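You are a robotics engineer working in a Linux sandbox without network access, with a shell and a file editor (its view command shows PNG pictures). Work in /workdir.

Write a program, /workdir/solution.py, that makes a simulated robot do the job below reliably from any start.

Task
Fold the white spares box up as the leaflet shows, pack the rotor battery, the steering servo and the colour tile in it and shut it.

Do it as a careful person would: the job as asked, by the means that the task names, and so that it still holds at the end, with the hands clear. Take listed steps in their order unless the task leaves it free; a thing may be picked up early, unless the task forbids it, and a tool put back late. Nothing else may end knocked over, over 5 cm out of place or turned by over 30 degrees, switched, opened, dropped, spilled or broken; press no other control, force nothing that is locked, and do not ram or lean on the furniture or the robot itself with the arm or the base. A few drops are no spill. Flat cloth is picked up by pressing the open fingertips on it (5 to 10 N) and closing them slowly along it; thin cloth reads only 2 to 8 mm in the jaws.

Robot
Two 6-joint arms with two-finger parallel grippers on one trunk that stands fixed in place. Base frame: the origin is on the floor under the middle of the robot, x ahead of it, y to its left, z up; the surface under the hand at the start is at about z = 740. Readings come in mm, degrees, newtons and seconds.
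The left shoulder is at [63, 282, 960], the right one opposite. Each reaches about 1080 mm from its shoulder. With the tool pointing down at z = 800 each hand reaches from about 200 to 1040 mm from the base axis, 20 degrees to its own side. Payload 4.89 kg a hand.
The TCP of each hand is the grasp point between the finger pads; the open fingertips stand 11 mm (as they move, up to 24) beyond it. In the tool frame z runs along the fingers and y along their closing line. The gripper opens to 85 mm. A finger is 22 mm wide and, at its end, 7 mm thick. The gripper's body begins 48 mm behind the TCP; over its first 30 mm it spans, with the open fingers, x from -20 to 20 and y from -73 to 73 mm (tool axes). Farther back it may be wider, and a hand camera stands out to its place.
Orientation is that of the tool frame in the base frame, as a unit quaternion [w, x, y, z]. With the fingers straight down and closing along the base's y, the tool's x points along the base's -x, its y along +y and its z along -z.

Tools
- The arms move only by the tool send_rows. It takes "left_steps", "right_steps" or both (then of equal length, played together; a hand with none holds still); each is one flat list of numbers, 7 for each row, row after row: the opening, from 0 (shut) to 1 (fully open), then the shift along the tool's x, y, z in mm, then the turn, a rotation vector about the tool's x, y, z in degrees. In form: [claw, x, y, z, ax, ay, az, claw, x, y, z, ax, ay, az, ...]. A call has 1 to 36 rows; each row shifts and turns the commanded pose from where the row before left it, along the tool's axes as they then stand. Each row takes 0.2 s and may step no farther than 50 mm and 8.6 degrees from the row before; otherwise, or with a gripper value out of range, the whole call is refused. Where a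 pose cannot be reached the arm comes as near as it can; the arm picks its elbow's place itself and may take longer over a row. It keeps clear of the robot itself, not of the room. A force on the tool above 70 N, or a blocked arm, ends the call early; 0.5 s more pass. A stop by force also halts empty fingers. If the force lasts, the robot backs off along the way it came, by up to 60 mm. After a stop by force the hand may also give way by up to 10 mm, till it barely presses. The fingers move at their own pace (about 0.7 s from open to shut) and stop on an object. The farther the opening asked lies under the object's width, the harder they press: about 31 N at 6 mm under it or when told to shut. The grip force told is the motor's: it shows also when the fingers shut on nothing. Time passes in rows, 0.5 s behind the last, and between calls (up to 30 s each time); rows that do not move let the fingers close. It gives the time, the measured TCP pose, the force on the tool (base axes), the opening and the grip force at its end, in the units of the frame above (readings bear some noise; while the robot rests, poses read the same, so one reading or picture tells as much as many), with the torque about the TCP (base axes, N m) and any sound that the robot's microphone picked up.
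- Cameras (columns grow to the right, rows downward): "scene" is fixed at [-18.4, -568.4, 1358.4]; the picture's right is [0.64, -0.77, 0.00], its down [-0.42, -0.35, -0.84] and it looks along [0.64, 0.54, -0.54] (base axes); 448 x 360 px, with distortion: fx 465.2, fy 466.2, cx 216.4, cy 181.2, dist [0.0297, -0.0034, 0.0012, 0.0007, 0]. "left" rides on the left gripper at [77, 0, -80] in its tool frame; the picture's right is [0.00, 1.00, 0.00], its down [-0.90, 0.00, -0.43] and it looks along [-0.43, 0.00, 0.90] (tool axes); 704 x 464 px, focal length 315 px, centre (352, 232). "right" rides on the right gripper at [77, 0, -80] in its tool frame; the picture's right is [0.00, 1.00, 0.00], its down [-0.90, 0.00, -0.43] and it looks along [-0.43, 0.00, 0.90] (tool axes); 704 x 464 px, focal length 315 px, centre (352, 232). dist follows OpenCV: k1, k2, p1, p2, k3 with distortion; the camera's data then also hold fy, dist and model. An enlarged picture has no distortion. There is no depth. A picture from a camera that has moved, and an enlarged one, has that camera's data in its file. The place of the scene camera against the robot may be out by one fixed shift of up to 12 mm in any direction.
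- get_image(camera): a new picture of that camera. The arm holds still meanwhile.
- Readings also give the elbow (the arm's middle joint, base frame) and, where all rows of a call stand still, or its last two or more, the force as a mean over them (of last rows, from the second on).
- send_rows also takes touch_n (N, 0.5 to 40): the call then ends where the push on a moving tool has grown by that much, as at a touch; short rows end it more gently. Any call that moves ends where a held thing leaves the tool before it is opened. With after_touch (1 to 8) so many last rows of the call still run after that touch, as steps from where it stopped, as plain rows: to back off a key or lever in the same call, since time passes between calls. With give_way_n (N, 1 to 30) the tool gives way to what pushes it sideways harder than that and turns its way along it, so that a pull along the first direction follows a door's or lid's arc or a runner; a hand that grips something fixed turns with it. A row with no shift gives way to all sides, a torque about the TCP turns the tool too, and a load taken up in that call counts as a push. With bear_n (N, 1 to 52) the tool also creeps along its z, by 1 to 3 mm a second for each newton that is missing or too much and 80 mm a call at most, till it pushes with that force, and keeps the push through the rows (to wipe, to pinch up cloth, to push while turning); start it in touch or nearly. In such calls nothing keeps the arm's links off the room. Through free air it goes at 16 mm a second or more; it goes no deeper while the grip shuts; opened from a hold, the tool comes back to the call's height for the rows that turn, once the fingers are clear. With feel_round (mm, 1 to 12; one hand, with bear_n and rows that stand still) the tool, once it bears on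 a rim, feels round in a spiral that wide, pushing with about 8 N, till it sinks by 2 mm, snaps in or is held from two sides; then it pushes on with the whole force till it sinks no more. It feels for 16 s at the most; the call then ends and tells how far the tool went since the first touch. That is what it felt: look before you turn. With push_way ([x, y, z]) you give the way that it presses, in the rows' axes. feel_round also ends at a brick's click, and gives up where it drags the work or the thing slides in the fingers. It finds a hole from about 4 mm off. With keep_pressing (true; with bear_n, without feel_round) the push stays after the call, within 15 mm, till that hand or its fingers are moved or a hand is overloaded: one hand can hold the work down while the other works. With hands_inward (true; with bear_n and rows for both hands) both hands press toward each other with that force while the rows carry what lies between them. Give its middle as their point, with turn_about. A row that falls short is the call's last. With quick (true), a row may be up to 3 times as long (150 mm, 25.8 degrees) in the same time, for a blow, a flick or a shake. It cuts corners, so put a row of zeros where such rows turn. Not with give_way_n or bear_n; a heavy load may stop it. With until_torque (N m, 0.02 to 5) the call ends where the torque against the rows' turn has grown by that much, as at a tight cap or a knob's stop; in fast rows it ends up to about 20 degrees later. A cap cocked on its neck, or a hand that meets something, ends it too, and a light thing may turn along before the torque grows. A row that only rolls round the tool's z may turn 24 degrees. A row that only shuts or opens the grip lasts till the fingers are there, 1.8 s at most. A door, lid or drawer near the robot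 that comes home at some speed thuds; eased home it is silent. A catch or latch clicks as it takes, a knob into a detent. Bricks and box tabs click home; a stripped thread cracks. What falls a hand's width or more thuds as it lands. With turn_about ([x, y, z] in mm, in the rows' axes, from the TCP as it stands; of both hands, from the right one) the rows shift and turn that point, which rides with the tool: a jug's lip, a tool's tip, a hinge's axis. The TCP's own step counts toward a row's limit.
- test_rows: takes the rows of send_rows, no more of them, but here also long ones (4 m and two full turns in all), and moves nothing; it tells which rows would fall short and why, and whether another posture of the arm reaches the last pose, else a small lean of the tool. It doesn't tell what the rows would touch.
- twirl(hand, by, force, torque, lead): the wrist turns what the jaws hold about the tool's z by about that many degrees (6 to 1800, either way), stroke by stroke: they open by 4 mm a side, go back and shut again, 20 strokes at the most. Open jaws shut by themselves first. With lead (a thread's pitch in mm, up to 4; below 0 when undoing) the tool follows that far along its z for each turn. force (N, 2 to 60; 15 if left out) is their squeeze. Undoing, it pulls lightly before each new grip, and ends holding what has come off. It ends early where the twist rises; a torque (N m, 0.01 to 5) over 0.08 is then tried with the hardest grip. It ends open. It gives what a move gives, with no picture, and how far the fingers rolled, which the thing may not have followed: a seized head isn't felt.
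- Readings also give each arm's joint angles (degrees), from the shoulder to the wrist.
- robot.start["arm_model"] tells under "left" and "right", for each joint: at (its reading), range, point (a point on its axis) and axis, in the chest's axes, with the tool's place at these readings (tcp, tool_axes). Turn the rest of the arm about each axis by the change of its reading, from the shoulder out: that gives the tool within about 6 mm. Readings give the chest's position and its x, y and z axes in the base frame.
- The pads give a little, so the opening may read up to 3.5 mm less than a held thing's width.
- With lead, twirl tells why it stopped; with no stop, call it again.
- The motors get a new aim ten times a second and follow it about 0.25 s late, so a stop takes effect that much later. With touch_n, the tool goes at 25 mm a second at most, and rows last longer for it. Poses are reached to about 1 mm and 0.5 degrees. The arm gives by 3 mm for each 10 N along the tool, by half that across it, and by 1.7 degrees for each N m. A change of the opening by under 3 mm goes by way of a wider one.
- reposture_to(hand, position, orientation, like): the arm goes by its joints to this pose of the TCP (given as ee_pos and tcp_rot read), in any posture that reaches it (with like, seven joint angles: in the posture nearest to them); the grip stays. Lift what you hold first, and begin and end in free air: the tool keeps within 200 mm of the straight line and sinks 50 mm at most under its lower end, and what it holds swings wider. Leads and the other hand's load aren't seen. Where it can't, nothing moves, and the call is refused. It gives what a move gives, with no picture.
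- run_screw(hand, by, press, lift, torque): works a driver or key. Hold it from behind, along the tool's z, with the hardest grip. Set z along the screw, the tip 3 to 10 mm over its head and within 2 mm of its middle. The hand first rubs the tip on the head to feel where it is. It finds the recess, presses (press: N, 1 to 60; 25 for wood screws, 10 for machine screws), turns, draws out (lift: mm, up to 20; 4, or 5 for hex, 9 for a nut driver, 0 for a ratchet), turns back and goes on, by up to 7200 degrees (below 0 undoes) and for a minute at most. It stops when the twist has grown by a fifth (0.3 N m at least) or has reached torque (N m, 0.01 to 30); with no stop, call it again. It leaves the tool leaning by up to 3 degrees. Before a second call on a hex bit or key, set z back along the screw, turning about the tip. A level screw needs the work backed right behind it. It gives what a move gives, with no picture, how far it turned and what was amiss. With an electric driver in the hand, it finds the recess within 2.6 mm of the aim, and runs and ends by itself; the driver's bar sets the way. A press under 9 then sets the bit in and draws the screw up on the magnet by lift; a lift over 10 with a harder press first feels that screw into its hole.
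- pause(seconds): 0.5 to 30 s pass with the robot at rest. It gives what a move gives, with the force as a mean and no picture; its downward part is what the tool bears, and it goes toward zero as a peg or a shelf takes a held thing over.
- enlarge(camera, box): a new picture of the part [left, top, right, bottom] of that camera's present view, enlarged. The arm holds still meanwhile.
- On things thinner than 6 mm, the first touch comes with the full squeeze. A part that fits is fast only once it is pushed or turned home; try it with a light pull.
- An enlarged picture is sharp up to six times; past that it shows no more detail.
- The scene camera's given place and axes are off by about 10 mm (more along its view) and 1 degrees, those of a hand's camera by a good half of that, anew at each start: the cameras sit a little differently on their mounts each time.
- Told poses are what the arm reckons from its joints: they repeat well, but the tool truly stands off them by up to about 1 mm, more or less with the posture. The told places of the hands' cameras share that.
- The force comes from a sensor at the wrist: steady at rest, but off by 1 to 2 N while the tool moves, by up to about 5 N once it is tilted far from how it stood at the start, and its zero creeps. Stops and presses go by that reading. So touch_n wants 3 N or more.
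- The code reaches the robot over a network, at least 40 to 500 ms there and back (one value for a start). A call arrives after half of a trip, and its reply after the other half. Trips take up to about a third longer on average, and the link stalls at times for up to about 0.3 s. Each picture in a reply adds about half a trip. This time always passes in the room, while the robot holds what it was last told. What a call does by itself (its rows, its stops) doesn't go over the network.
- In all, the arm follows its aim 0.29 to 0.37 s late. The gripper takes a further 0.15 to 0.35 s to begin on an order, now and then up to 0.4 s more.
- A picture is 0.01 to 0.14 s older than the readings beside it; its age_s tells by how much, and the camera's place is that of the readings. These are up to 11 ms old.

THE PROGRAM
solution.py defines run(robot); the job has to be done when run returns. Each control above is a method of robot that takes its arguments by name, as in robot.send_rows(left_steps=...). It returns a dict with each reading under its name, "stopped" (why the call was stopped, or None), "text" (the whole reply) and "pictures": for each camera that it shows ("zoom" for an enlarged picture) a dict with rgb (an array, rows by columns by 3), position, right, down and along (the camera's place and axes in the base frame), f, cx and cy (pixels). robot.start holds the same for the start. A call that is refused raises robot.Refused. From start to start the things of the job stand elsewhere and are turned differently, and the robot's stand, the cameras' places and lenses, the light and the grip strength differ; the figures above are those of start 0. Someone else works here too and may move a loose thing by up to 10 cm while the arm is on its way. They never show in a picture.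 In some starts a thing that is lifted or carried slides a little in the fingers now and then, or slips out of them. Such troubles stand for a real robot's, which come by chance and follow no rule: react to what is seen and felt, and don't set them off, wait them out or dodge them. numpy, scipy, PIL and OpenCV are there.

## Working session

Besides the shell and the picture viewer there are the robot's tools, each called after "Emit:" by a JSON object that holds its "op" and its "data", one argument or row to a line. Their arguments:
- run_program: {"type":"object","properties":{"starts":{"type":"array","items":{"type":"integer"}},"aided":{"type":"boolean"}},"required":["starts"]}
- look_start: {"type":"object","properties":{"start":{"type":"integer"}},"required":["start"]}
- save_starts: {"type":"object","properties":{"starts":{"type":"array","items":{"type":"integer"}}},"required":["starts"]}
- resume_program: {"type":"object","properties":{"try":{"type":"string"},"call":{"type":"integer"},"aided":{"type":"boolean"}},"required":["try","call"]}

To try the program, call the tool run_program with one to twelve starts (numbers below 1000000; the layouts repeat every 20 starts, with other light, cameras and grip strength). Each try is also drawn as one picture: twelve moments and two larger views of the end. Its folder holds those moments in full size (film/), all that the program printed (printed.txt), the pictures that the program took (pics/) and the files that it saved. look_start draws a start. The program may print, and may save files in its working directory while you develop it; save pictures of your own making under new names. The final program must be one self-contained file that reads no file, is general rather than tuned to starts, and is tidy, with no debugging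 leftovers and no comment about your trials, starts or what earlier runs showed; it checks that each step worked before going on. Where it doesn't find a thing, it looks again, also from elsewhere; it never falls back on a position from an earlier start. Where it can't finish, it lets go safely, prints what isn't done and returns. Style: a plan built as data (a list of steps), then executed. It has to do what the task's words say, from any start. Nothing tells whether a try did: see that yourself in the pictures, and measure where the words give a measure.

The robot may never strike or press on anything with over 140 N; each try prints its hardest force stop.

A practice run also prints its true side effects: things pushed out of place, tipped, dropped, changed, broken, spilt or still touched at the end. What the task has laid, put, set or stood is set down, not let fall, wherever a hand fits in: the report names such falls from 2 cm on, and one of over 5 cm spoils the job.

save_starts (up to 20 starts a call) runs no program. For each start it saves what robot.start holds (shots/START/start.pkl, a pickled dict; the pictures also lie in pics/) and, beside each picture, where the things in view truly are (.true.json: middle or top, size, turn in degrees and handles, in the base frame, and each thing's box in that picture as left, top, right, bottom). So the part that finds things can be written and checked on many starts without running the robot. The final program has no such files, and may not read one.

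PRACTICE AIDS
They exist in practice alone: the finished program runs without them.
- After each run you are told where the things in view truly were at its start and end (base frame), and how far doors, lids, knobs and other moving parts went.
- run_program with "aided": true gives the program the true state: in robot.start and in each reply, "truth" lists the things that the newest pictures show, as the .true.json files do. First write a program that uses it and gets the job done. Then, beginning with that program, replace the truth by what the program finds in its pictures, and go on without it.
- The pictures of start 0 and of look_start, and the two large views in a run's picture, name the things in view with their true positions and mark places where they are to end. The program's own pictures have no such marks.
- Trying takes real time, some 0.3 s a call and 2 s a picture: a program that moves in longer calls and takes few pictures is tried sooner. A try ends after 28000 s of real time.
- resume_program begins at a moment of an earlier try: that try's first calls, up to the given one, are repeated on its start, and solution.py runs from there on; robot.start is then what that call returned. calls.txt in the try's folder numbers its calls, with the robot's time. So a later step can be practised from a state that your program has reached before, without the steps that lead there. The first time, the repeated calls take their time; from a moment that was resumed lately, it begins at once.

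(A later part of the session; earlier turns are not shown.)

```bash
        lookouts = [BASE.world(camera) for camera in SEARCH]
        known = self.places.get(spare)
        for _ in range(len(lookouts) + 4):
            require(known or lookouts, f'the {spare.name} was not to be seen')
            over = known or Frame(*lookouts[0][:2], 0)
            hand = self.hand_for(over)
            self.make_way(hand)
            camera = at_height(self.box.local(over.origin), self.headroom + 120) if known else self.box.local(lookouts.pop(0))
            view = self.look(hand, camera - 15 * U)
            place = self.spot_spare(spare, view, over, 300)
            if place and known and np.linalg.norm(place.origin - known.origin) < 35:
                return place
            known = place
        raise Trouble(f'the {spare.name} does not lie still')

    # Holding the card down.

    def hold(self, hold, lane=None):
        """Pins the card with one hand and has the other look at it; clears a lane for that hand's fingers."""
        if self.holding is not hold:
            if self.holding:
                self.rise(self.holding.hand)
            if hold.hand == 'right' or np.linalg.norm(self.tip('right') - PARKED['right']) > 60:
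                self.travel('left', PARKED['left'] - 130 * V, pointing(), 1.0) if self.tip('left')[1] < 100 else None
            self.relocate(hold.worker, hold.lookout)
            self.travel(hold.hand, at_height(hold.spot, 62), hold.axes, 0.6)
            height = self.touch_down(hold.hand, CARD + 4, 6)
            require(height is not None, 'the holding hand met no card')
            self.arms.bear(hold.hand, 34)
            self.holding = hold
        view = self.relocate(hold.worker, hold.lookout)
        require(np.linalg.norm((self.tip(hold.hand) - hold.spot)[:2]) < 14, 'the box has moved from under the hand')
        if lane is not None:
            for spare in SPARES:
                self.spot_spare(spare, view)
                if spare_gap(spare, self.places[spare], self.box.world(lane)) < LANE_ROOM:
                    self.rise(hold.hand)
                    self.set_aside(spare, [self.box])
                    return self.hold(hold, lane)
        return view

    # Folding with the closed fingers as a blade.

    def feel_edge(self, hand, panel, axes, push):
        """Pushes on the flat panel's edge at table level; gives the panel as felt and the blade's distance from its hinge."""
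        foot = at_height(panel.hinge, 0)
        start = foot + panel.out * (panel.length + BLADE + 5)
        self.travel(hand, start + 28 * Z, axes)
        level = self.touch_down(hand, self.level[hand])
        if level is None:
            level = self.level[hand] + 1.0
            self.trace(hand, [start + level * Z], axes)
        else:
            require(level < 2.2, 'the fingers came down on something beside the card')
            self.level[hand] = level
        radius = panel.length - 2.5
        for _ in range(7):
            self.trace(hand, [foot + panel.out * (radius + BLADE) + (level - 0.4) * Z], axes, mm=2.5)
            force = self.force(hand) @ panel.out
            if force > push - 2:
                offset = (self.tip(hand) - foot) @ panel.out - BLADE - panel.length + 0.06 * force
                return panel._replace(hinge=panel.hinge + offset * panel.out + level * Z), radius - offset
            radius -= np.clip((push - force) / 4.5, 0.5, 2.5)
        raise Trouble('the fingers did not catch the edge of the card')

    def prise_up(self, hand, panel, axes, push, angle):
        """Lifts a flat panel's edge by friction, so that it stays a little off the table; gives the panel as felt."""
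        panel, radius = self.feel_edge(hand, panel, axes, push)
        arc = [panel.hinge + radius * panel.along(a) + (BLADE + 1.5 * sind(a)) * panel.out - 1.9 * Z
               for a in np.linspace(0, angle, max(9, int(angle / 3) + 2))[1:]]
        self.trace(hand, arc, axes)
        return panel

    def swing_over(self, hand, panel, axes, angle, seconds):
        """Gets under a raised panel, swings it to the angle and keeps it there to set the crease."""
        level = panel.hinge[2] - 1.5
        outside = at_height(panel.hinge, level) + panel.out * (panel.length + BLADE + 5)
        self.trace(hand, [self.tip(hand) + 16 * panel.out, outside + 5 * Z, outside + 0.5 * Z], axes, mm=8)

        def blade(a, radius):
            return panel.face(a, radius) + BLADE * panel.out

        rising = [blade(a, panel.length - np.interp(a, [45, 75], [2, 0])) - np.interp(a, [6, 50, 90], [5, 6, 9]) * Z
                  for a in np.linspace(6, 90, 15)]
        rising = [at_height(p, max(p[2], level + 0.5)) for p in rising]
        radius = panel.length - 9
        over = [blade(a, radius) for a in np.linspace(90, angle, int((angle - 90) / 7) + 2)[1:]]
        self.trace(hand, rising + over, axes)
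        self.wait(seconds)
        away = blade(70, radius) + 5 * panel.out
        self.trace(hand, over[::-1] + [blade(85, radius), away, at_height(away, self.headroom)], axes)

    def panel_angle(self, view, panel, low=-60, high=130):
        return edge_angle(view, self.box, panel.cut_edge, np.arange(low, high + 0.5))

    # Handling the spares.

    def grasp_yaw(self, spare, place):
        """The hand's yaw, in the box frame, that leaves most room for fingers, links and camera."""
        period = 90 if spare.length == spare.width else 180
        outline = self.box.world(dense_outline())

        def cost(yaw):
            hand = Frame(place.x, place.y, self.box.yaw + yaw)
            body = hand.world([point(-95, 0), point(55, 0), point(0, 73), point(0, -73)])
            fingers = hand.world([point(a, b * (spare.width / 2 + 22)) for a in (-11, 0, 11) for b in (-1, 1)])
            room = min([20] + [spare_gap(other, there, fingers) for other, there in self.places.items() if other != spare])
            return abs(yaw) / 90 - min(self.table.read(self.table.clear, body).min(), 25) / 5 - room / 5

        yaws = wrap(place.yaw - self.box.yaw, period) + period * np.arange(-2, 3)
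        return min(yaws[np.abs(yaws) < 140], key=cost)

    def pick_up(self, spare):
        place = self.find_spare(spare)
        hand, axes = self.hand_for(place), pointing(self.grasp_yaw(spare, place))
        spot = self.box.local(place.origin)
        packed = self.in_box(place)
        grasp = self.pose(at_height(spot, GRIP_HEIGHT + CARD * packed), axes, spare.width / JAW)
        grasp = grasp._replace(claw=(spare.width + (18 if packed else 28)) / JAW)
        self.fly(hand, grasp._replace(place=grasp.place + 55 * Z))
        again = self.spot_spare(spare, self.snap(hand), place, 250)
        require(again is None or np.linalg.norm(again.origin - place.origin) < 12, f'the {spare.name} has been moved')
        require(not self.arms.move([{hand: grasp}], mm=5, touch_n=6), f'the fingers did not get round the {spare.name}')
        self.grip(hand, 0.0)
        if self.arms.opening(hand) < 12:
            self.grip(hand, grasp.claw)
            raise Trouble(f'the fingers missed the {spare.name}')
        self.carried = (hand, spare)

    def in_box(self, place):
        u, v, _ = self.box.local(place.origin)
        return abs(u) < 96 and abs(v) < 70

    def carry(self, route, yaw):
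        """Takes the held spare along the route, its underside at each point in turn, turning to the yaw on the way."""
        hand, spare = self.carried
        width = self.arms.opening(hand)
        start = self.arms.aim[hand]
        now = wrap(math.degrees(math.atan2(-start.axes[1, 0], -start.axes[0, 0])) - self.box.yaw)
        yaws = [now, (now + yaw) / 2] + [yaw] * len(route)
        route = [at_height(self.tip(hand), route[0][2]), (at_height(self.tip(hand), route[0][2]) + route[0]) / 2, *route]
        legs = [{hand: self.pose(p + GRIP_HEIGHT * Z, pointing(y), width / JAW)._replace(claw=0.0)} for p, y in zip(route, yaws)]
        stopped = self.arms.move(legs, mm=25, may_stop=True)
        self.check_carried()
        require(not stopped, f'the move with the {spare.name} was stopped: {stopped}')

    def check_carried(self):
        hand, spare = self.carried
        if self.arms.opening(hand) < 12:
            self.carried = None
            self.places[spare] = Frame(*self.arms.measured(hand).place[:2], 0)
            raise Trouble(f'the {spare.name} slipped out of the fingers')

    def set_down(self, floor):
        """Lowers the held spare till it rests, and lets go."""
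        hand, spare = self.carried
        try:
            height = self.touch_down(hand, floor + GRIP_HEIGHT - 2, 14)
        finally:
            self.check_carried()
        require(height is not None, f'the {spare.name} met nothing to rest on')
        self.grip(hand, min(1.0, (self.arms.opening(hand) + 11) / JAW))
        self.carried = None
        self.places[spare] = Frame(*self.arms.measured(hand).place[:2], self.places[spare].yaw)
        self.rise(hand)

    def set_aside(self, spare, boxes):
        """Moves a spare to the nearest free place that is well clear of the blank in each of these poses."""
        if not self.carried:
            self.pick_up(spare)
        here = self.places[spare]
        spots = BASE.world(grid(np.arange(280, 850, 10.0), np.arange(-550, 550, 10.0), 0)).reshape(-1, 3)
        room = [self.table.read(self.table.inside, spots) - 60, self.table.read(self.table.clear, spots) - 105]
        room += [np.linalg.norm(np.maximum(np.abs(box.local(spots)[:, :2] - (0, -59)) - (142, 231), 0), axis=1) - 80
                 for box in boxes]
        room += [np.linalg.norm(spots - there.origin, axis=1) - 110 for other, there in self.places.items() if other != spare]
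        cost = np.linalg.norm(spots - here.origin, axis=1) + 10 * np.maximum(-np.array(room), 0).sum(0)
        self.carry([at_height(self.box.local(spots[cost.argmin()]), 30)], wrap(here.yaw - self.box.yaw, 180))
        self.set_down(0.0)
        self.find_spare(spare)

    def recover(self):
        """Gets both hands off the work after a step went wrong; a held spare stays in the hand."""
        for hand in sorted(HANDS, key=lambda h: bool(self.holding) and self.holding.hand == h):
            self.rise(hand)

    def withdraw(self):
        """Puts down what is held and takes both hands away."""
        self.recover()
        if self.carried:
            self.set_aside(self.carried[1], [self.box])
        for hand in HANDS:
            self.park(hand)
EOF
cat > src/e_steps.py <<'EOF'


# ---------------------------------------------------------------- the steps

def search_blank(job):
    """A rough pose of the blank, from the scene camera or else from the hands' cameras."""
    views = [lambda: View(job.arms.call('get_image', camera='scene')['pictures']['scene'])]
    for camera in SEARCH[:4]:
        hand = 'left' if camera[1] > 0 else 'right'
        views.append(lambda hand=hand, camera=camera: job.make_way(hand) or job.look(hand, job.box.local(BASE.world(camera))))
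    for view in views:
        score, guess = match_box(view(), Frame(550, 0, 0), BLANK, 320, 50, cell=4.0, aside=9.0)
        if score > 0.4:
            return guess
    raise Trouble('the blank was not to be seen')


def survey(job):
    """Finds the blank, the spares and the free table, and calibrates the hands' cameras on the blank."""
    job.box = search_blank(job)
    views = []
    for hand in HANDS:
        job.mounts[hand][:] = 0
        job.make_way(hand)
        for camera, yaw in SURVEY[hand]:
            views.append(job.look(hand, camera, yaw))
            if len(views) == 1:
                job.box = match_box(views[0], job.box, BLANK, 130, 20)[1]
    found = fit_box(views, job.box, BLANK, list(job.mounts.values()))
    require(found, 'the pictures of the blank do not agree')
    job.box = found
    for spare in SPARES:
        sightings = [(np.linalg.norm(view.camera()[0] - place.origin), place) for view in views
                     for place in [find_mark(view, spare.marks[0], job.box, 600)] if place]
        if sightings:
            job.places[spare] = min(sightings, key=lambda sighting: sighting[0])[1]
    job.table = TableMap(views, job.box, job.places.values())
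    for spare in SPARES:
        if spare not in job.places:
            job.table = TableMap(views, job.box, [*job.places.values(), job.find_spare(spare)])


def best_place(job):
    """Where the blank lies best: square, on the table and clear of the leaflet; and the spares in the way there."""
    outline, table, here = dense_outline(), job.table, job.box
    middle = here.world((0, -60, 0))

    def fixed_cost(box):
        points = box.world(outline)
        return (4 * max(0, 46 - table.read(table.clear, points).min()) + max(0, 12 - table.read(table.inside, points).min())
                + 2 * max(0, abs(box.yaw) - 6) + 0.2 * max(0, 450 - box.x) + 0.1 * max(0, abs(box.y - 45) - 50)
                + (box is not here) * (20 + 0.1 * box.gap(here)))

    options = [here] + [Frame(middle[0] + dx, middle[1] + dy, yaw).moved(0, 60)
                        for yaw in {*np.arange(-12, 13, 4.0), here.yaw} for dx in np.arange(-90, 91, 6)
                        for dy in np.arange(-90, 91, 15)]
    best = (math.inf, here, [])
    for cost, box in sorted(((fixed_cost(box), box) for box in options), key=lambda option: option[0]):
        if cost >= best[0]:
            break
        swept = np.array([here.toward(box, share).world(outline) for share in np.linspace(0.15, 1, 7)])
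        if table.read(table.clear, swept).min() < min(table.read(table.clear, here.world(outline)).min(), 12):
            continue
        hit = [spare for spare, place in job.places.items()
               if spare_gap(spare, place, box.world(LANES)) < LANE_ROOM + 5
               or box is not here and spare_gap(spare, place, swept) < min(8, spare_gap(spare, place, here.world(outline)))]
        if cost + 30 * len(hit) < best[0]:
            best = (cost + 30 * len(hit), box, hit)
    return best[1:]


def slide_blank(job, goal):
    """Presses on the blank with both hands and slides it to the goal."""
    start, axes = job.box, pointing()
    spots = {'left': point(0, 110), 'right': point(0, -205)}
    job.arms.move([{hand: job.pose(at_height(spot, 200), axes, 0.3) for hand, spot in spots.items()}], mm=40)
    for hand, spot in spots.items():
        job.travel(hand, at_height(spot, 28), axes, 0.3)
        height = job.touch_down(hand, CARD)
        require(height is not None and height > 1, 'the hand met no card')
        spots[hand] = at_height(spot, height - 3.5)
    legs = []
    for share in np.linspace(0, 1, 6):
        job.box = start.toward(goal, share)
        legs.append({hand: job.pose(spot, axes, 0.3) for hand, spot in spots.items()})
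    job.arms.move(legs, mm=8, degrees=1.5)
    job.arms.move([{hand: job.pose(at_height(spot, job.headroom), axes, 0.3) for hand, spot in spots.items()}])


def make_room(job):
    goal, in_the_way = best_place(job)
    for spare in in_the_way:
        job.set_aside(spare, [job.box, goal])
    if goal is not job.box:
        job.make_way('right')
        job.relocate('right', FLOOR_BY_LEFT.lookout)
        slide_blank(job, goal)
        job.relocate('right', FLOOR_BY_LEFT.lookout - 60 * V)
        require(job.box.gap(goal) < 15, 'the blank did not slide to its place')


def fold_panel(job, hold, panel, yaw, angle, seconds, rest, edges):
    """Folds a panel that lies flat on the table past square, so that it springs back to within rest."""
    hand, axes = hold.worker, pointing(yaw)
    lane = at_height(panel.hinge, 0) + panel.out * (panel.length + 16)
    view = job.hold(hold, lane)
    if job.panel_angle(view, panel, 25) is None:
        felt = job.prise_up(hand, panel, axes, 16, 34 if panel.length > 40 else 38)
    else:
        felt = panel._replace(hinge=panel.hinge + 1.5 * panel.out + job.level[hand] * Z)
        job.travel(hand, lane + 20 * Z - 16 * panel.out + 20 * panel.out, axes)
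    job.swing_over(hand, felt, axes, angle, seconds)
    job.edges -= edges
    stands = job.panel_angle(job.hold(hold), panel, 25)
    require(stands is not None and rest[0] <= stands <= rest[1], f'it stands at {stands} degrees')


def fold_ear(job, hold, ear):
    """Sweeps an ear from outside round past square, across the end of the floor."""
    hand, axes = hold.worker, pointing(0, 12, ear.out)
    job.hold(hold)

    def blade(angle):
        normal = ear.outside(angle)
        return ear.face(angle, 42) + normal * (BLADE * abs(normal @ axes[:, 0]) + 7.5 * abs(normal @ axes[:, 1]))

    job.travel(hand, blade(-70) + 40 * Z, axes)
    job.trace(hand, [blade(-70)] + [blade(a) for a in np.linspace(-60, 145, 18)], axes)
    job.wait(3)
    job.trace(hand, [blade(a) for a in np.linspace(145, 72, 9)] + [at_height(blade(72), job.headroom)], axes)
    stands = job.panel_angle(job.hold(hold), ear)
    require(stands is not None and 65 <= stands <= 105, f'it stands at {stands} degrees')


def raise_front(job):
    """Lifts the front wall and the inner wall by the free edge, till they stay off the table."""
    hand, axes, along = 'left', pointing(-90), FRONT_WALL.along
    job.hold(FLOOR_BY_RIGHT, LANES[0])
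    felt, radius = job.feel_edge(hand, FRONT_WALL._replace(length=97.0), axes, 14)
    level = felt.hinge[2] - 1.5

    def blade(wall, fold, reach):
        return felt.hinge + 50.5 * along(wall) + reach * along(wall + fold) + 1.5 * along(wall + fold - 90) + BLADE * V

    curl = [blade(np.interp(a, [0, 10, 25], [0, 4, 7]), a, radius - 50.5) - 0.4 * Z for a in np.linspace(0, 56, 13)[1:]]
    job.trace(hand, curl, axes)
    outside = at_height(felt.hinge, level) + (felt.length + BLADE + 5) * V
    job.trace(hand, [curl[-1] + 26 * V, outside + 8 * Z, outside + 0.5 * Z], axes, mm=10)
    under = [blade(wall, fold, 46.5) - 11 * Z
             for wall, fold in ((0, 15), (3, 25), (7, 33), (13, 37), (20, 39), (28, 40), (36, 40), (43, 40), (50, 40))]
    over = [blade(wall, 40, reach) for wall, reach in ((60, 33), (70, 30), (80, 28), (88, 27))]
    job.trace(hand, [at_height(p, max(p[2], level + 0.5)) for p in under] + over, axes)
    job.wait(2)
    job.trace(hand, over[-2::-1] + [point(0, 150, 85), point(0, 175, 90)], axes)
    job.edges -= {'flat front'}
    view = job.hold(FLOOR_BY_RIGHT)
    require(table_shows(view, job.box, (-70, 30), (152, 168)), 'the front wall has not come up')


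def roll_front(job):
    """Rolls the inner wall over the ears between the open jaws and presses its tabs into their slots."""
    hand, along = 'left', FRONT_WALL.along
    job.hold(FLOOR_BY_RIGHT)
    landing, reach, ear_top = 69, 31, point(0, 67, 45.3)
    overhang = reach - (FRONT_WALL.hinge[1] + FRONT_WALL.length * cosd(landing) - 6.8 - ear_top[1])

    def jaws(contact, heading, opening, lean=0):
        """The jaws with the inner finger on the inner wall's face, which points along heading."""
        thickness = np.interp(heading + lean, [172, 188], [6, 0])
        tip = contact + thickness * along(heading) + (thickness + opening / 2) * along(-lean)
        return {hand: job.pose(tip, pointing(0, lean, V), opening / JAW)}

    def drawing(wall, fold, lean=0):
        heading = wall + fold
        return jaws(FRONT_WALL.hinge + FRONT_WALL.length * along(wall) + 6.8 * along(heading - 10)
                    + reach * along(heading) + 1.5 * along(heading - 90), heading, 52, lean)

    def pivoting(heading, opening):
        return jaws(ear_top + overhang * along(heading) + 3 * along(heading - 90), heading, opening)

    job.travel(hand, point(0, 195, 90), pointing(0, 15, V), 52 / JAW)
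    job.arms.move([drawing(20, 25, 15), drawing(35, 35, 15)])
    strokes = [[drawing(45, 42, 10), drawing(55, 50, 5), drawing(landing - 8, 58), drawing(landing - 4, 67)],
               [drawing(landing - 2, 78), drawing(landing, 92)], [drawing(landing, 183 - landing)]]
    strokes += [[pivoting(*way)] for way in ((200, 46), (215, 40), (230, 31), (245, 23), (258, 16), (270, 9))]
    for stroke in strokes:
        job.arms.move(stroke, mm=6, may_stop=True)
    wall, axes = point(0, 68.3, ear_top[2] - overhang), pointing()
    job.trace(hand, [wall], axes, may_stop=True)
    for depth in (4, 8, 12):
        job.trace(hand, [wall - depth * Z], axes, mm=1, may_stop=True)
    job.trace(hand, [wall - 6 * Z], axes, 0.6, may_stop=True)
    job.travel(hand, at_height(wall, WALL_HEIGHT + 12), axes)
    require(job.touch_down(hand, WALL_HEIGHT) is not None, 'the front wall does not stand')
    job.shift(hand, -8 * Z, mm=2)
    height = job.tip(hand)[2]
    job.edges |= {'front rim', 'side rims'}
    view = job.hold(FLOOR_BY_RIGHT)
    require(height < WALL_HEIGHT + 1.5 and table_shows(view, job.box, (-70, 30), (82, 115)), 'the tabs are not in their slots')


def lid_angle(job, view):
    """The back wall's angle, from where the flap's edge shows."""
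    def flap_edge(wall):
        hinge, along, inward = lid_panel(wall, 8)
        return hinge + 133 * along + 37.8 * (cosd(100) * along + sind(100) * inward) + np.outer(np.linspace(-65, 10, 40), U)

    return edge_angle(view, job.box, flap_edge, np.arange(20, 80, 0.5))


def raise_back(job):
    """Lifts the lid by its end till the back wall stands square, and lets it spring back half way."""
    hand, hold = 'right', TRAY_BY_LEFT
    job.hold(hold, point(0, -269))
    felt = job.prise_up(hand, BACK_WALL._replace(length=181.7), pointing(90), 6, 50)
    job.trace(hand, [job.tip(hand) - 60 * V, felt.hinge - 207 * V + 70 * Z], pointing(90), mm=12)
    axes, corner, shaft = pointing(90, 25, -V), BLADE * point(0, -cosd(25), -sind(25)), point(0, -sind(25), cosd(25))

    def under(angle):
        overlap = np.interp(angle, [6, 25, 60, 90], [12, 12, 22, 45])
        if angle < 65:
            return felt.hinge + felt.length * felt.along(angle) - overlap * shaft + corner
        return felt.face(angle, felt.length - overlap) + corner

    rising = [under(a) for a in np.linspace(7, 90, 22)]
    over = [lid_face(a) + corner for a in (8, 16, 22)]
    job.trace(hand, [felt.hinge - (felt.length + 6) * V + 9.5 * Z + corner], axes)
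    job.trace(hand, rising + over, axes)
    job.wait(5)
    job.trace(hand, over[::-1] + rising[:10:-1] + [rising[11] - 50 * V], axes)
    job.headroom = 200.0
    stands = lid_angle(job, job.hold(hold))
    require(stands is not None and stands > 33, f'the back wall stands at {stands} degrees')


def lid_face(lid):
    """The point near the lid's end, on its outside, with the back wall upright."""
    hinge, along, inward = lid_panel(90, lid)
    return hinge + 112 * along - CARD / 2 * inward


def pack(job, spare):
    if job.holding:
        job.park(job.holding.hand)
    if not job.carried:
        job.make_way('left')
        job.relocate('left', point(-90, 60, 330))
        job.pick_up(spare)
    hand = job.carried[0]
    height = WALL_HEIGHT + 12
    route = [at_height(spare.spot, height)]
    if job.tip(hand)[1] < -90:
        route = [at_height(job.tip(hand), 180), at_height(spare.spot, 180), *route]
    job.carry(route, spare.yaw)
    job.set_down(CARD)
    place = job.find_spare(spare)
    off = job.box.local(place.origin) - spare.spot
    askew = wrap(place.yaw - job.box.yaw - spare.yaw, 90)
    require(abs(off[0]) < 7 and abs(off[1]) < 20 and abs(askew) < 12, f'the {spare.name} lies off its place')


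def shut_lid(job):
    """Squeezes the wings in between both hands, brings the lid down with them and presses it home."""
    job.make_way('right')
    wall = lid_angle(job, job.relocate('right', TRAY_BY_LEFT.lookout + 60 * V))
    require(wall is not None, 'the lid was not to be seen')

    def squeeze(wall, lid, wing, clear=0.0, higher=0.0):
        leg = {}
        for hand, side in (('left', FAR), ('right', NEAR)):
            corner = raised_wing(side, wall, lid).face(wing, 22) + clear * side * U + higher * Z
            leg[hand] = job.pose(corner + BLADE * point(side * cosd(15), 0, -sind(15)), pointing(0, 15, side * U))
        return leg

    job.arms.move([squeeze(wall, 8, 50, 25, 110)], mm=40)
    job.arms.move([squeeze(wall, 8, 50, 25)])
    job.arms.move([squeeze(wall, 8, wing) for wing in (50, 60, 70, 80, 88, 96)], mm=5)
    way = ((58, 10), (66, 12), (74, 14), (82, 17), (88, 21), (90, 28), (90, 36), (90, 44), (90, 50), (90, 55), (90, 60),
           (90, 64), (90, 68), (90, 71))
    job.arms.move([squeeze(*angles, 96) for angles in way if angles[0] > wall], mm=10)
    job.arms.move([squeeze(90, 71, 96, 20, 5)], mm=4)
    job.arms.move([squeeze(90, 71, 96, 25, 100)])
    job.headroom = 150.0
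    job.park('left')


def press_lid(job):
    hand, axes = 'right', pointing(90)
    job.travel(hand, lid_face(60) - BLADE * V + 20 * Z, axes)
    job.trace(hand, [lid_face(a) - BLADE * V for a in (60, 68, 76, 84, 89, 93)], axes, mm=3, touch_n=25)
    job.headroom = 110.0
    job.wait(1)
    job.rise(hand)
    job.wait(3)
    view = job.look(hand, point(-150, 0, 230))


Step = namedtuple('Step', 'name action arguments')
PLAN = [
    Step('find the blank and the spares', survey, ()),
    Step('make room round the blank', make_room, ()),
    Step('fold the far side up', fold_panel, (FLOOR_BY_LEFT, SIDES[FAR], 0, 172, 5, (84, 108), set())),
    Step('fold the near side up', fold_panel, (FLOOR_BY_LEFT, SIDES[NEAR], 0, 172, 5, (84, 108), {'flat sides'})),
    Step('fold the near back ear in', fold_ear, (FLOOR_BY_LEFT, EARS[NEAR, BACK])),
    Step('fold the far back ear in', fold_ear, (FLOOR_BY_LEFT, EARS[FAR, BACK])),
    Step('fold the far front ear in', fold_ear, (FLOOR_BY_RIGHT, EARS[FAR, FRONT])),
    Step('fold the near front ear in', fold_ear, (FLOOR_BY_RIGHT, EARS[NEAR, FRONT])),
    Step('raise the front wall', raise_front, ()),
    Step('roll the inner wall into its slots', roll_front, ()),
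    Step('fold the far wing up', fold_panel, (LID_BY_LEFT, WINGS[FAR], 0, 98, 0.5, (35, 75), set())),
    Step('fold the near wing up', fold_panel, (LID_BY_LEFT, WINGS[NEAR], 0, 98, 0.5, (35, 75), {'flat wings'})),
    Step('fold the flap up', fold_panel, (LID_BY_LEFT, FLAP, 90, 172, 5, (90, 118), {'flat flap'})),
    Step('raise the back wall', raise_back, ()),
    Step('pack the rotor battery', pack, (BATTERY,)),
    Step('pack the steering servo', pack, (SERVO,)),
    Step('pack the colour tile', pack, (TILE,)),
    Step('bring the lid down with its wings inside', shut_lid, ()),
    Step('press the lid home', press_lid, ()),
]
ATTEMPTS = 3


def attempt(job, step):
    for number in range(ATTEMPTS):
        try:
            if number:
                job.recover()
            step.action(job, *step.arguments)
            return True
        except Trouble as trouble:
            print(f'{step.name}: {trouble}')
    return False


def run(robot):
    job = Job(robot)
    left = list(PLAN)
    while left and attempt(job, left[0]):
        print(f'done: {left.pop(0).name}')
    attempt(job, Step('take the hands away', Job.withdraw, ()))
    if left:
        print('not done: ' + '; '.join(step.name for step in left))
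EOF
python3 - <<'EOF'
s=open('/workdir/src/b_vision.py').read()
s=s.replace("point(0, -6), -90)","(0, -6), -90)").replace("point(-53, -8), 0)","(-53, -8), 0)").replace("point(53, -8), 0)","(53, -8), 0)")
open('/workdir/src/b_vision.py','w').write(s)
s=open('/workdir/src/e_steps.py').read()
s=s.replace("job.box.local(place.origin) - spare.spot","job.box.local(place.origin)[:2] - spare.spot")
open('/workdir/src/e_steps.py','w').write(s)
s=open('/workdir/src/d_job.py').read()
s=s.replace("""            if hold.hand == 'right' or np.linalg.norm(self.tip('right') - PARKED['right']) > 60:
                self.travel('left', PARKED['left'] - 130 * V, pointing(), 1.0) if self.tip('left')[1] < 100 else None
""","""            self.keep_off(hold.hand, hold.lookout)
""")
s=s.replace("""    def find_spare(self, spare):""","""    def keep_off(self, hand, camera):
        \"\"\"Moves this hand to its own side if the other is to look from a place near it.\"\"\"
        side = 1 if hand == 'left' else -1
        if side * (self.tip(hand)[1] - camera[1]) < 230:
            self.travel(hand, point(0, camera[1] + 240 * side, 200), pointing(), 0.6)

    def find_spare(self, spare):""")
s=s.replace("        outline = self.box.world(dense_outline())\n\n        def cost","\n        def cost")
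open('/workdir/src/d_job.py','w').write(s)
EOF
cat > src/z_dbg.py <<'EOF'


# ======== development hooks ========
import pickle, traceback, os
np.set_printoptions(precision=1, suppress=True, linewidth=200)
DBG = dict(truth={}, seen={}, job=None, verbose=False)
_NM={'right side':'RS','left side':'LS','right front ear':'RF','left front ear':'LF','right back ear':'RB','left back ear':'LB','front wall':'FW','wall top':'WT','inner wall':'IW','back wall':'BW','lid':'LID','lid flap':'FL','right lid wing':'RW','left lid wing':'LW'}
def _changes():
    out=[]
    for k,v in _NM.items():
        t=DBG['truth'].get(k)
        if t and abs(t['now']-DBG['seen'].get(k,0))>1.5: DBG['seen'][k]=t['now']; out.append(f"{v}={t['now']:.0f}")
    return ' '.join(out)
def _boxerr(job):
    t=DBG['truth'].get('box')
    return '' if not t else f"box{job.box.x:.1f},{job.box.y:.1f},{job.box.yaw:.1f} err{np.r_[job.box.local(t['centre'])[:2],wrap(t['yaw']+180-job.box.yaw)]}"
_call=Arms.call
def _call2(self,control,**a):
    r=_call(self,control,**a); DBG['n']=DBG.get('n',0)+1
    for t in r.get('truth') or []: DBG['truth'][t['name'].replace('white spares box','').strip() or 'box']=t
    job=DBG['job']
    heard=[l for l in r['text'].split('\n') if 'heard' in l or 'short' in l]
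    hs=[h for h in HANDS if h+'_steps' in a]
    stop=(r.get('stopped') or '')
    if job and (hs or control=='pause'):
        print(f"  #{DBG['n']} t={r['clock']:.0f}",_changes(),*[f"|{h[0]} {job.tip(h)} F{job.force(h)} o{self.opening(h):.0f}" for h in hs or HANDS],stop[:90],*heard)
    return r
Arms.call=_call2
_rel=Job.relocate
def _rel2(self,h,c):
    v=_rel(self,h,c); print('  look',h,_boxerr(self),_changes()); return v
Job.relocate=_rel2
_ea=edge_angle
def edge_angle(*a):
    r=_ea(*a); print('  angle',r); return r
_sp=Job.spot_spare
def _sp2(self,spare,*a,**k):
    p=_sp(self,spare,*a,**k); t=DBG['truth'].get(spare.name)
    if p: print('  spare',spare.name,self.box.local(p.origin)[:2],f'{p.yaw:.0f}','' if not t else f"err {p.local(t['centre'])[:2]} {wrap(t['yaw']-p.yaw,90):.0f}")
    return p
Job.spot_spare=_sp2
_bp=best_place
def best_place(job):
    g,hit=_bp(job); print('  plan',_boxerr(job),'->',f'{g.x:.0f},{g.y:.0f},{g.yaw:.0f}',[s.name for s in hit],{s.name:job.box.local(p.origin)[:2] for s,p in job.places.items()},job.mounts); return g,hit
def _save(job,i):
    st={k:v for k,v in job.__dict__.items() if k!='arms'}
    def pl(f): return (f.x,f.y,f.yaw)
    holds=[FLOOR_BY_LEFT,FLOOR_BY_RIGHT,LID_BY_LEFT,TRAY_BY_LEFT]
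    d=dict(i=i,n=DBG.get('n',0),box=pl(job.box),edges=job.edges,mounts=job.mounts,level=job.level,headroom=job.headroom,
           places={s.name:pl(p) for s,p in job.places.items()},holding=[k for k,h in enumerate(holds) if h is job.holding],
           aim={h:tuple(p) for h,p in job.arms.aim.items()},table=None if job.table is None else (job.table.inside.astype(np.float16),job.table.clear.astype(np.float16)))
    pickle.dump(d,open(f'state{i}.pkl','wb'))
def _load(job,d):
    holds=[FLOOR_BY_LEFT,FLOOR_BY_RIGHT,LID_BY_LEFT,TRAY_BY_LEFT]
    job.box=Frame(*d['box']); job.edges=set(d['edges']); job.mounts=d['mounts']; job.level=d['level']; job.headroom=d['headroom']
    job.places={s:Frame(*d['places'][s.name]) for s in SPARES if s.name in d['places']}
    job.holding=holds[d['holding'][0]] if d['holding'] else None
    job.arms.aim={h:Pose(*p) for h,p in d['aim'].items()}
    job.table=TableMap.__new__(TableMap); job.table.inside,job.table.clear=[t.astype(np.float32) for t in d['table']]; DBG['n']=d['n']
    return d['i']
RESUME=None; STOP=99; TRIES=3
#CONFIG
def run(robot):
    global ATTEMPTS
    ATTEMPTS=TRIES
    job=DBG['job']=Job(robot); i=0; log=[]
    for t in robot.start.get('truth') or []: DBG['truth'][t['name'].replace('white spares box','').strip() or 'box']=t
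    if RESUME:
        import base64,zlib
        i=_load(job,pickle.loads(zlib.decompress(base64.b64decode(RESUME))))
    while i<min(len(PLAN),STOP):
        _save(job,i); print(f"== {i} {PLAN[i].name} (after call {DBG.get('n',0)})")
        try: ok=attempt(job,PLAN[i])
        except Exception: traceback.print_exc(); print(traceback.format_exc()); ok=False
        if not ok: break
        i+=1
    if i==len(PLAN): attempt(job, Step('take the hands away', Job.withdraw, ()))
    print('END at step',i,{v:round(DBG['truth'][k]['now']) for k,v in _NM.items() if k in DBG['truth']})
    open('log.txt','w').write('\n'.join(_LOG))
    _print('\n'.join(l for l in _LOG if not l.startswith(('  ','=='))))
_LOG=[]; _print=print
def print(*a): _LOG.append(' '.join(str(x) for x in a))
EOF
cat > build.py <<'EOF'
"""build.py final | dev [stop=N] [tries=N] [resume=runs/X/stateN.pkl] [extra=file.py]"""
import sys,base64,zlib
parts=['a_base','b_vision','c_arms','d_job','e_steps']
s=''.join(open(f'/workdir/src/{p}.py').read() for p in parts)
if sys.argv[1]=='dev':
    o=dict(a.split('=') for a in sys.argv[2:]); cfg=f"STOP={o.get('stop',99)}; TRIES={o.get('tries',3)}\n"
    if 'resume' in o:
        import pickle; raw=open(o['resume'],'rb').read(); print('resume after call',pickle.loads(raw)['n'])
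        cfg+='RESUME=%r\n'%base64.b64encode(zlib.compress(raw,9))
    if 'extra' in o: cfg+=open(o['extra']).read()+'\n'
    s+=open('/workdir/src/z_dbg.py').read().replace('#CONFIG\n',cfg)
open('/workdir/solution.py','w').write(s); compile(s,'s','exec')
EOF
python3 build.py dev tries=2 && python3 -m pyflakes solution.py 2>&1 | head; python3 -c "exec(open('solution.py').read())"; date
```

```text
python3.13: No module named pyflakes
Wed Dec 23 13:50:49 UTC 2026
```

Emit:
{"op": "run_program", "data": {
  "starts": [3,5,11],
  "aided": true
}}

```text
start 3: the program ran to its end; ended at 255 s after 133 calls; force stops 0; side effects: fs box is still touched; picture: runs/029_start3/film.png
truly, at the start (base frame, mm): white spares box middle [553.0, 44.0, 741.0], turned -179.0 degrees; rotor battery middle [646.0, 292.0, 750.0], turned 35.0 degrees; white spares box inside top [553.0, 42.0, 743.0], turned -179.0 degrees; steering servo middle [459.0, 267.0, 750.0], turned 69.0 degrees; colour tile middle [447.0, -289.0, 749.0], turned 167.0 degrees; white spares box left lid wing middle [665.0, -143.0, 741.0], turned to 0.0 degrees (shut 90.0, open 0.0); white spares box lid flap middle [556.0, -227.0, 741.0], turned to 0.0 degrees (shut 90.0, open 0.0); white spares box lid middle [555.0, -142.0, 741.0], turned to -0.0 degrees (shut 90.0, open 0.0); white spares box left back ear middle [674.0, -50.0, 741.0], turned to 0.0 degrees (shut 90.0, open 0.0); white spares box inner wall middle [551.0, 192.0, 741.0], turned to 0.0 degrees (shut 90.0, open 0.0); white spares box wall top middle [551.0, 166.0, 741.0], turned to -0.0 degrees (shut 90.0, open 0.0); white spares box back wall middle [554.0, -52.0, 741.0], turned to -0.0 degrees (shut 90.0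, open 0.0); white spares box front wall middle [552.0, 139.0, 741.0], turned to -0.0 degrees (shut 90.0, open 0.0); white spares box right lid wing middle [445.0, -146.0, 741.0], turned to 0.0 degrees (shut 90.0, open 0.0); white spares box right front ear middle [432.0, 140.0, 741.0], turned to -0.0 degrees (shut 90.0, open 0.0); white spares box left front ear middle [672.0, 142.0, 741.0], turned to -0.0 degrees (shut 90.0, open 0.0)
truly, at the end (base frame, mm): white spares box middle [556.0, 44.0, 741.0], turned -179.0 degrees; rotor battery middle [646.0, 292.0, 750.0], turned 35.0 degrees; white spares box inside top [556.0, 42.0, 743.0], turned -179.0 degrees; steering servo middle [459.0, 267.0, 750.0], turned 69.0 degrees; colour tile middle [447.0, -289.0, 749.0], turned 167.0 degrees; white spares box back wall middle [557.0, -51.0, 741.0], turned to 0.2 degrees (shut 90.0, open 0.0); white spares box left back ear middle [629.0, -28.0, 767.0], turned to 81.0 degrees (shut 90.0, open 0.0); white spares box right back ear middle [484.0, -29.0, 767.0], turned to 81.6 degrees (shut 90.0, open 0.0); white spares box left side middle [655.0, 45.0, 765.0], turned to 84.2 degrees (shut 90.0, open 0.0); white spares box right side middle [457.0, 43.0, 765.0], turned to 83.9 degrees (shut 90.0, open 0.0); white spares box front wall middle [555.0, 133.0, 757.0], turned to 41.4 degrees (shut 90.0, open 0.0); white spares box left front ear middle [625.0, 118.0, 768.0], turned to 80.5 degrees (shut 90.0, open 0.0); white spares box right front ear middle [484.0, 116.0, 768.0], turned to 80.1 degrees (shut 90.0, open 0.0); white spares box wall top middle [554.0, 152.0, 776.0], turned to 20.6 degrees (shut 90.0, open 0.0); white spares box lid middle [558.0, -141.0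, 742.0], turned to -0.1 degrees (shut 90.0, open 0.0); white spares box inner wall middle [554.0, 164.0, 799.0], turned to 1.4 degrees (shut 90.0, open 0.0)
truly, parts that move: white spares box left lid wing turns from 90 (shut) to 0 (open) degrees: 0 at the start, 0 to 0 on the way, -0 at the end; white spares box lid flap turns from 90 (shut) to 0 (open) degrees: 0 at the start, 0 to 0 on the way, 0 at the end; white spares box lid turns from 90 (shut) to 0 (open) degrees: -0 at the start, -0.1 to -0 on the way, -0.1 at the end; white spares box left back ear turns from 90 (shut) to 0 (open) degrees: 0 at the start, -74.6 to 142.2 on the way, 81 at the end; white spares box inner wall turns from 90 (shut) to 0 (open) degrees: 0 at the start, -0.8 to 14.9 on the way, 1.4 at the end; white spares box wall top turns from 90 (shut) to 0 (open) degrees: -0 at the start, -0 to 43 on the way, 20.6 at the end; white spares box back wall turns from 90 (shut) to 0 (open) degrees: -0 at the start, -0 to 0.2 on the way, 0.2 at the end; white spares box front wall turns from 90 (shut) to 0 (open) degrees: -0 at the start, -0 to 80.9 on the way, 41.4 at the end
raise the front wall: the box was not to be seen
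raise the front wall: the box was not to be seen
END at step 8 {'RS': 84, 'LS': 84, 'RF': 80, 'LF': 80, 'RB': 82, 'LB': 81, 'FW': 41, 'WT': 21, 'IW': 1, 'BW': 0, 'LID': 0, 'FL': 0, 'RW': 0, 'LW': 0}

start 5: the program ran to its end; ended at 79 s after 48 calls; force stops 0; side effects: none; picture: runs/029_start5/film.png
truly, at the start (base frame, mm): white spares box middle [575.0, -45.0, 741.0], turned -150.0 degrees; rotor battery middle [598.0, 272.0, 750.0], turned -163.0 degrees; white spares box inside top [576.0, -47.0, 743.0], turned -150.0 degrees; steering servo middle [689.0, 199.0, 750.0], turned -88.0 degrees; colour tile middle [747.0, -416.0, 749.0], turned -82.0 degrees; white spares box inner wall middle [501.0, 83.0, 741.0], turned to 0.0 degrees (shut 90.0, open 0.0); white spares box lid flap middle [710.0, -280.0, 741.0], turned to 0.0 degrees (shut 90.0, open 0.0); white spares box wall top middle [514.0, 61.0, 741.0], turned to -0.0 degrees (shut 90.0, open 0.0); white spares box left front ear middle [631.0, 99.0, 741.0], turned to -0.0 degrees (shut 90.0, open 0.0); white spares box lid middle [668.0, -206.0, 741.0], turned to -0.0 degrees (shut 90.0, open 0.0); white spares box front wall middle [528.0, 37.0, 741.0], turned to -0.0 degrees (shut 90.0, open 0.0); white spares box right lid wing middle [574.0, -263.0, 741.0], turned to 0.0 degrees (shut 90.0, open 0.0); white spares box left lid wing middle [764.0, -154.0, 741.0], turned to 0.0 degrees (shut 90.0, open 0.0); white spares box back wall middle [623.0, -128.0, 741.0], turned to -0.0 degrees (shut 90.0, open 0.0); white spares box left side middle [680.0, 15.0, 741.0], turned to 0.0 degrees (shut 90.0, open 0.0); white spares box right back ear middle [519.0, -187.0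, 741.0], turned to 0.0 degrees (shut 90.0, open 0.0)
truly, at the end (base frame, mm): white spares box middle [585.0, -30.0, 742.0], turned -170.0 degrees; rotor battery middle [598.0, 272.0, 750.0], turned -163.0 degrees; white spares box inside top [585.0, -31.0, 743.0], turned -170.0 degrees; steering servo middle [689.0, 199.0, 750.0], turned -88.0 degrees; colour tile middle [747.0, -416.0, 749.0], turned -82.0 degrees; white spares box wall top middle [564.0, 91.0, 742.0], turned to -0.1 degrees (shut 90.0, open 0.0); white spares box front wall middle [568.0, 64.0, 742.0], turned to 0.0 degrees (shut 90.0, open 0.0); white spares box inner wall middle [559.0, 117.0, 742.0], turned to 0.3 degrees (shut 90.0, open 0.0); white spares box left front ear middle [686.0, 87.0, 742.0], turned to 0.0 degrees (shut 90.0, open 0.0); white spares box right front ear middle [450.0, 45.0, 742.0], turned to 0.1 degrees (shut 90.0, open 0.0); white spares box left side middle [703.0, -9.0, 742.0], turned to 0.0 degrees (shut 90.0, open 0.0); white spares box right side middle [466.0, -51.0, 742.0], turned to 0.1 degrees (shut 90.0, open 0.0); white spares box lid middle [617.0, -212.0, 741.0], turned to 0.0 degrees (shut 90.0, open 0.0); white spares box right lid wing middle [509.0, -234.0, 742.0], turned to 0.2 degrees (shut 90.0, open 0.0); white spares box lid flap middle [632.0, -297.0, 742.0], turned to 0.2 degrees (shut 90.0, open 0.0); white spares box back wall middle [601.0, -124.0, 742.0], turned to -0.0 degrees (shut 90.0, open 0.0)
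truly, parts that move: white spares box inner wall turns from 90 (shut) to 0 (open) degrees: 0 at the start, 0 to 0.3 on the way, 0.3 at the end; white spares box lid flap turns from 90 (shut) to 0 (open) degrees: 0 at the start, 0 to 0.2 on the way, 0.2 at the end; white spares box wall top turns from 90 (shut) to 0 (open) degrees: -0 at the start, -0.1 to -0 on the way, -0.1 at the end; white spares box left front ear turns from 90 (shut) to 0 (open) degrees: -0 at the start, -0 to -0 on the way, 0 at the end; white spares box lid turns from 90 (shut) to 0 (open) degrees: -0 at the start, -0 to -0 on the way, 0 at the end; white spares box front wall turns from 90 (shut) to 0 (open) degrees: -0 at the start, -0 to -0 on the way, 0 at the end; white spares box right lid wing turns from 90 (shut) to 0 (open) degrees: 0 at the start, 0 to 0.2 on the way, 0.2 at the end; white spares box left lid wing turns from 90 (shut) to 0 (open) degrees: 0 at the start, 0 to 0.3 on the way, 0.3 at the end
make room round the blank: the blank did not slide to its place
make room round the blank: the blank did not slide to its place
END at step 1 {'RS': 0, 'LS': 0, 'RF': 0, 'LF': 0, 'RB': 0, 'LB': 0, 'FW': 0, 'WT': 0, 'IW': 0, 'BW': 0, 'LID': 0, 'FL': 0, 'RW': 0, 'LW': 0}

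start 11: the program ran to its end; ended at 303 s after 159 calls; force stops 0; side effects: fs box is still touched; picture: runs/029_start11/film.png
truly, at the start (base frame, mm): white spares box middle [495.0, -23.0, 741.0], turned 178.0 degrees; rotor battery middle [382.0, 274.0, 750.0], turned 32.0 degrees; white spares box inside top [495.0, -25.0, 743.0], turned 178.0 degrees; steering servo middle [511.0, 219.0, 750.0], turned 159.0 degrees; colour tile middle [406.0, -376.0, 749.0], turned 19.0 degrees; leaflet middle [742.0, 23.0, 873.0], turned -85.0 degrees; white spares box left front ear middle [617.0, 71.0, 741.0], turned to -0.0 degrees (shut 90.0, open 0.0); white spares box lid middle [490.0, -208.0, 741.0], turned to -0.0 degrees (shut 90.0, open 0.0); white spares box back wall middle [492.0, -119.0, 741.0], turned to -0.0 degrees (shut 90.0, open 0.0); white spares box left lid wing middle [600.0, -214.0, 741.0], turned to 0.0 degrees (shut 90.0, open 0.0); white spares box left back ear middle [612.0, -121.0, 741.0], turned to 0.0 degrees (shut 90.0, open 0.0); white spares box inner wall middle [499.0, 125.0, 741.0], turned to 0.0 degrees (shut 90.0, open 0.0); white spares box lid flap middle [488.0, -294.0, 741.0], turned to 0.0 degrees (shut 90.0, open 0.0); white spares box wall top middle [498.0, 99.0, 741.0], turned to -0.0 degrees (shut 90.0, open 0.0); white spares box right lid wing middle [380.0, -209.0, 741.0], turned to 0.0 degrees (shut 90.0, open 0.0); white spares box right back ear middle [372.0, -115.0, 741.0], turned to 0.0 degrees (shut 90.0, open 0.0)
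truly, at the end (base frame, mm): white spares box middle [459.0, -7.0, 741.0], turned 180.0 degrees; rotor battery middle [382.0, 274.0, 750.0], turned 32.0 degrees; white spares box inside top [459.0, -9.0, 743.0], turned 180.0 degrees; steering servo middle [511.0, 219.0, 750.0], turned 159.0 degrees; colour tile middle [406.0, -376.0, 749.0], turned 19.0 degrees; white spares box back wall middle [459.0, -102.0, 741.0], turned to 0.2 degrees (shut 90.0, open 0.0); white spares box left back ear middle [532.0, -80.0, 767.0], turned to 81.6 degrees (shut 90.0, open 0.0); white spares box right back ear middle [386.0, -79.0, 767.0], turned to 80.0 degrees (shut 90.0, open 0.0); white spares box left side middle [558.0, -8.0, 765.0], turned to 83.9 degrees (shut 90.0, open 0.0); white spares box right side middle [361.0, -7.0, 765.0], turned to 84.9 degrees (shut 90.0, open 0.0); white spares box front wall middle [460.0, 85.0, 754.0], turned to 32.3 degrees (shut 90.0, open 0.0); white spares box left front ear middle [530.0, 65.0, 768.0], turned to 80.8 degrees (shut 90.0, open 0.0); white spares box right front ear middle [390.0, 66.0, 767.0], turned to 81.7 degrees (shut 90.0, open 0.0); white spares box wall top middle [460.0, 106.0, 770.0], turned to 32.1 degrees (shut 90.0, open 0.0); white spares box inner wall middle [460.0, 116.0, 794.0], turned to 2.7 degrees (shut 90.0, open 0.0); white spares box lid middle [458.0, -192.0, 742.0], turned to -0.1 degrees (shut 90.0, open 0.0)
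truly, parts that move: white spares box left front ear turns from 90 (shut) to 0 (open) degrees: -0 at the start, -73.5 to 141.8 on the way, 80.8 at the end; white spares box lid turns from 90 (shut) to 0 (open) degrees: -0 at the start, -0.1 to -0 on the way, -0.1 at the end; white spares box back wall turns from 90 (shut) to 0 (open) degrees: -0 at the start, -0.1 to 0.2 on the way, 0.2 at the end; white spares box left lid wing turns from 90 (shut) to 0 (open) degrees: 0 at the start, 0 to 0.1 on the way, 0.1 at the end; white spares box left back ear turns from 90 (shut) to 0 (open) degrees: 0 at the start, -73.5 to 143.1 on the way, 81.6 at the end; white spares box inner wall turns from 90 (shut) to 0 (open) degrees: 0 at the start, 0 to 15.1 on the way, 2.7 at the end; white spares box lid flap turns from 90 (shut) to 0 (open) degrees: 0 at the start, 0 to 0.2 on the way, 0.2 at the end; white spares box wall top turns from 90 (shut) to 0 (open) degrees: -0 at the start, -0 to 61.4 on the way, 32.1 at the end
make room round the blank: the blank did not slide to its place
raise the front wall: the box was not to be seen
raise the front wall: the box was not to be seen
END at step 8 {'RS': 85, 'LS': 84, 'RF': 82, 'LF': 81, 'RB': 80, 'LB': 82, 'FW': 32, 'WT': 32, 'IW': 3, 'BW': 0, 'LID': 0, 'FL': 0, 'RW': 0, 'LW': 0}
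```

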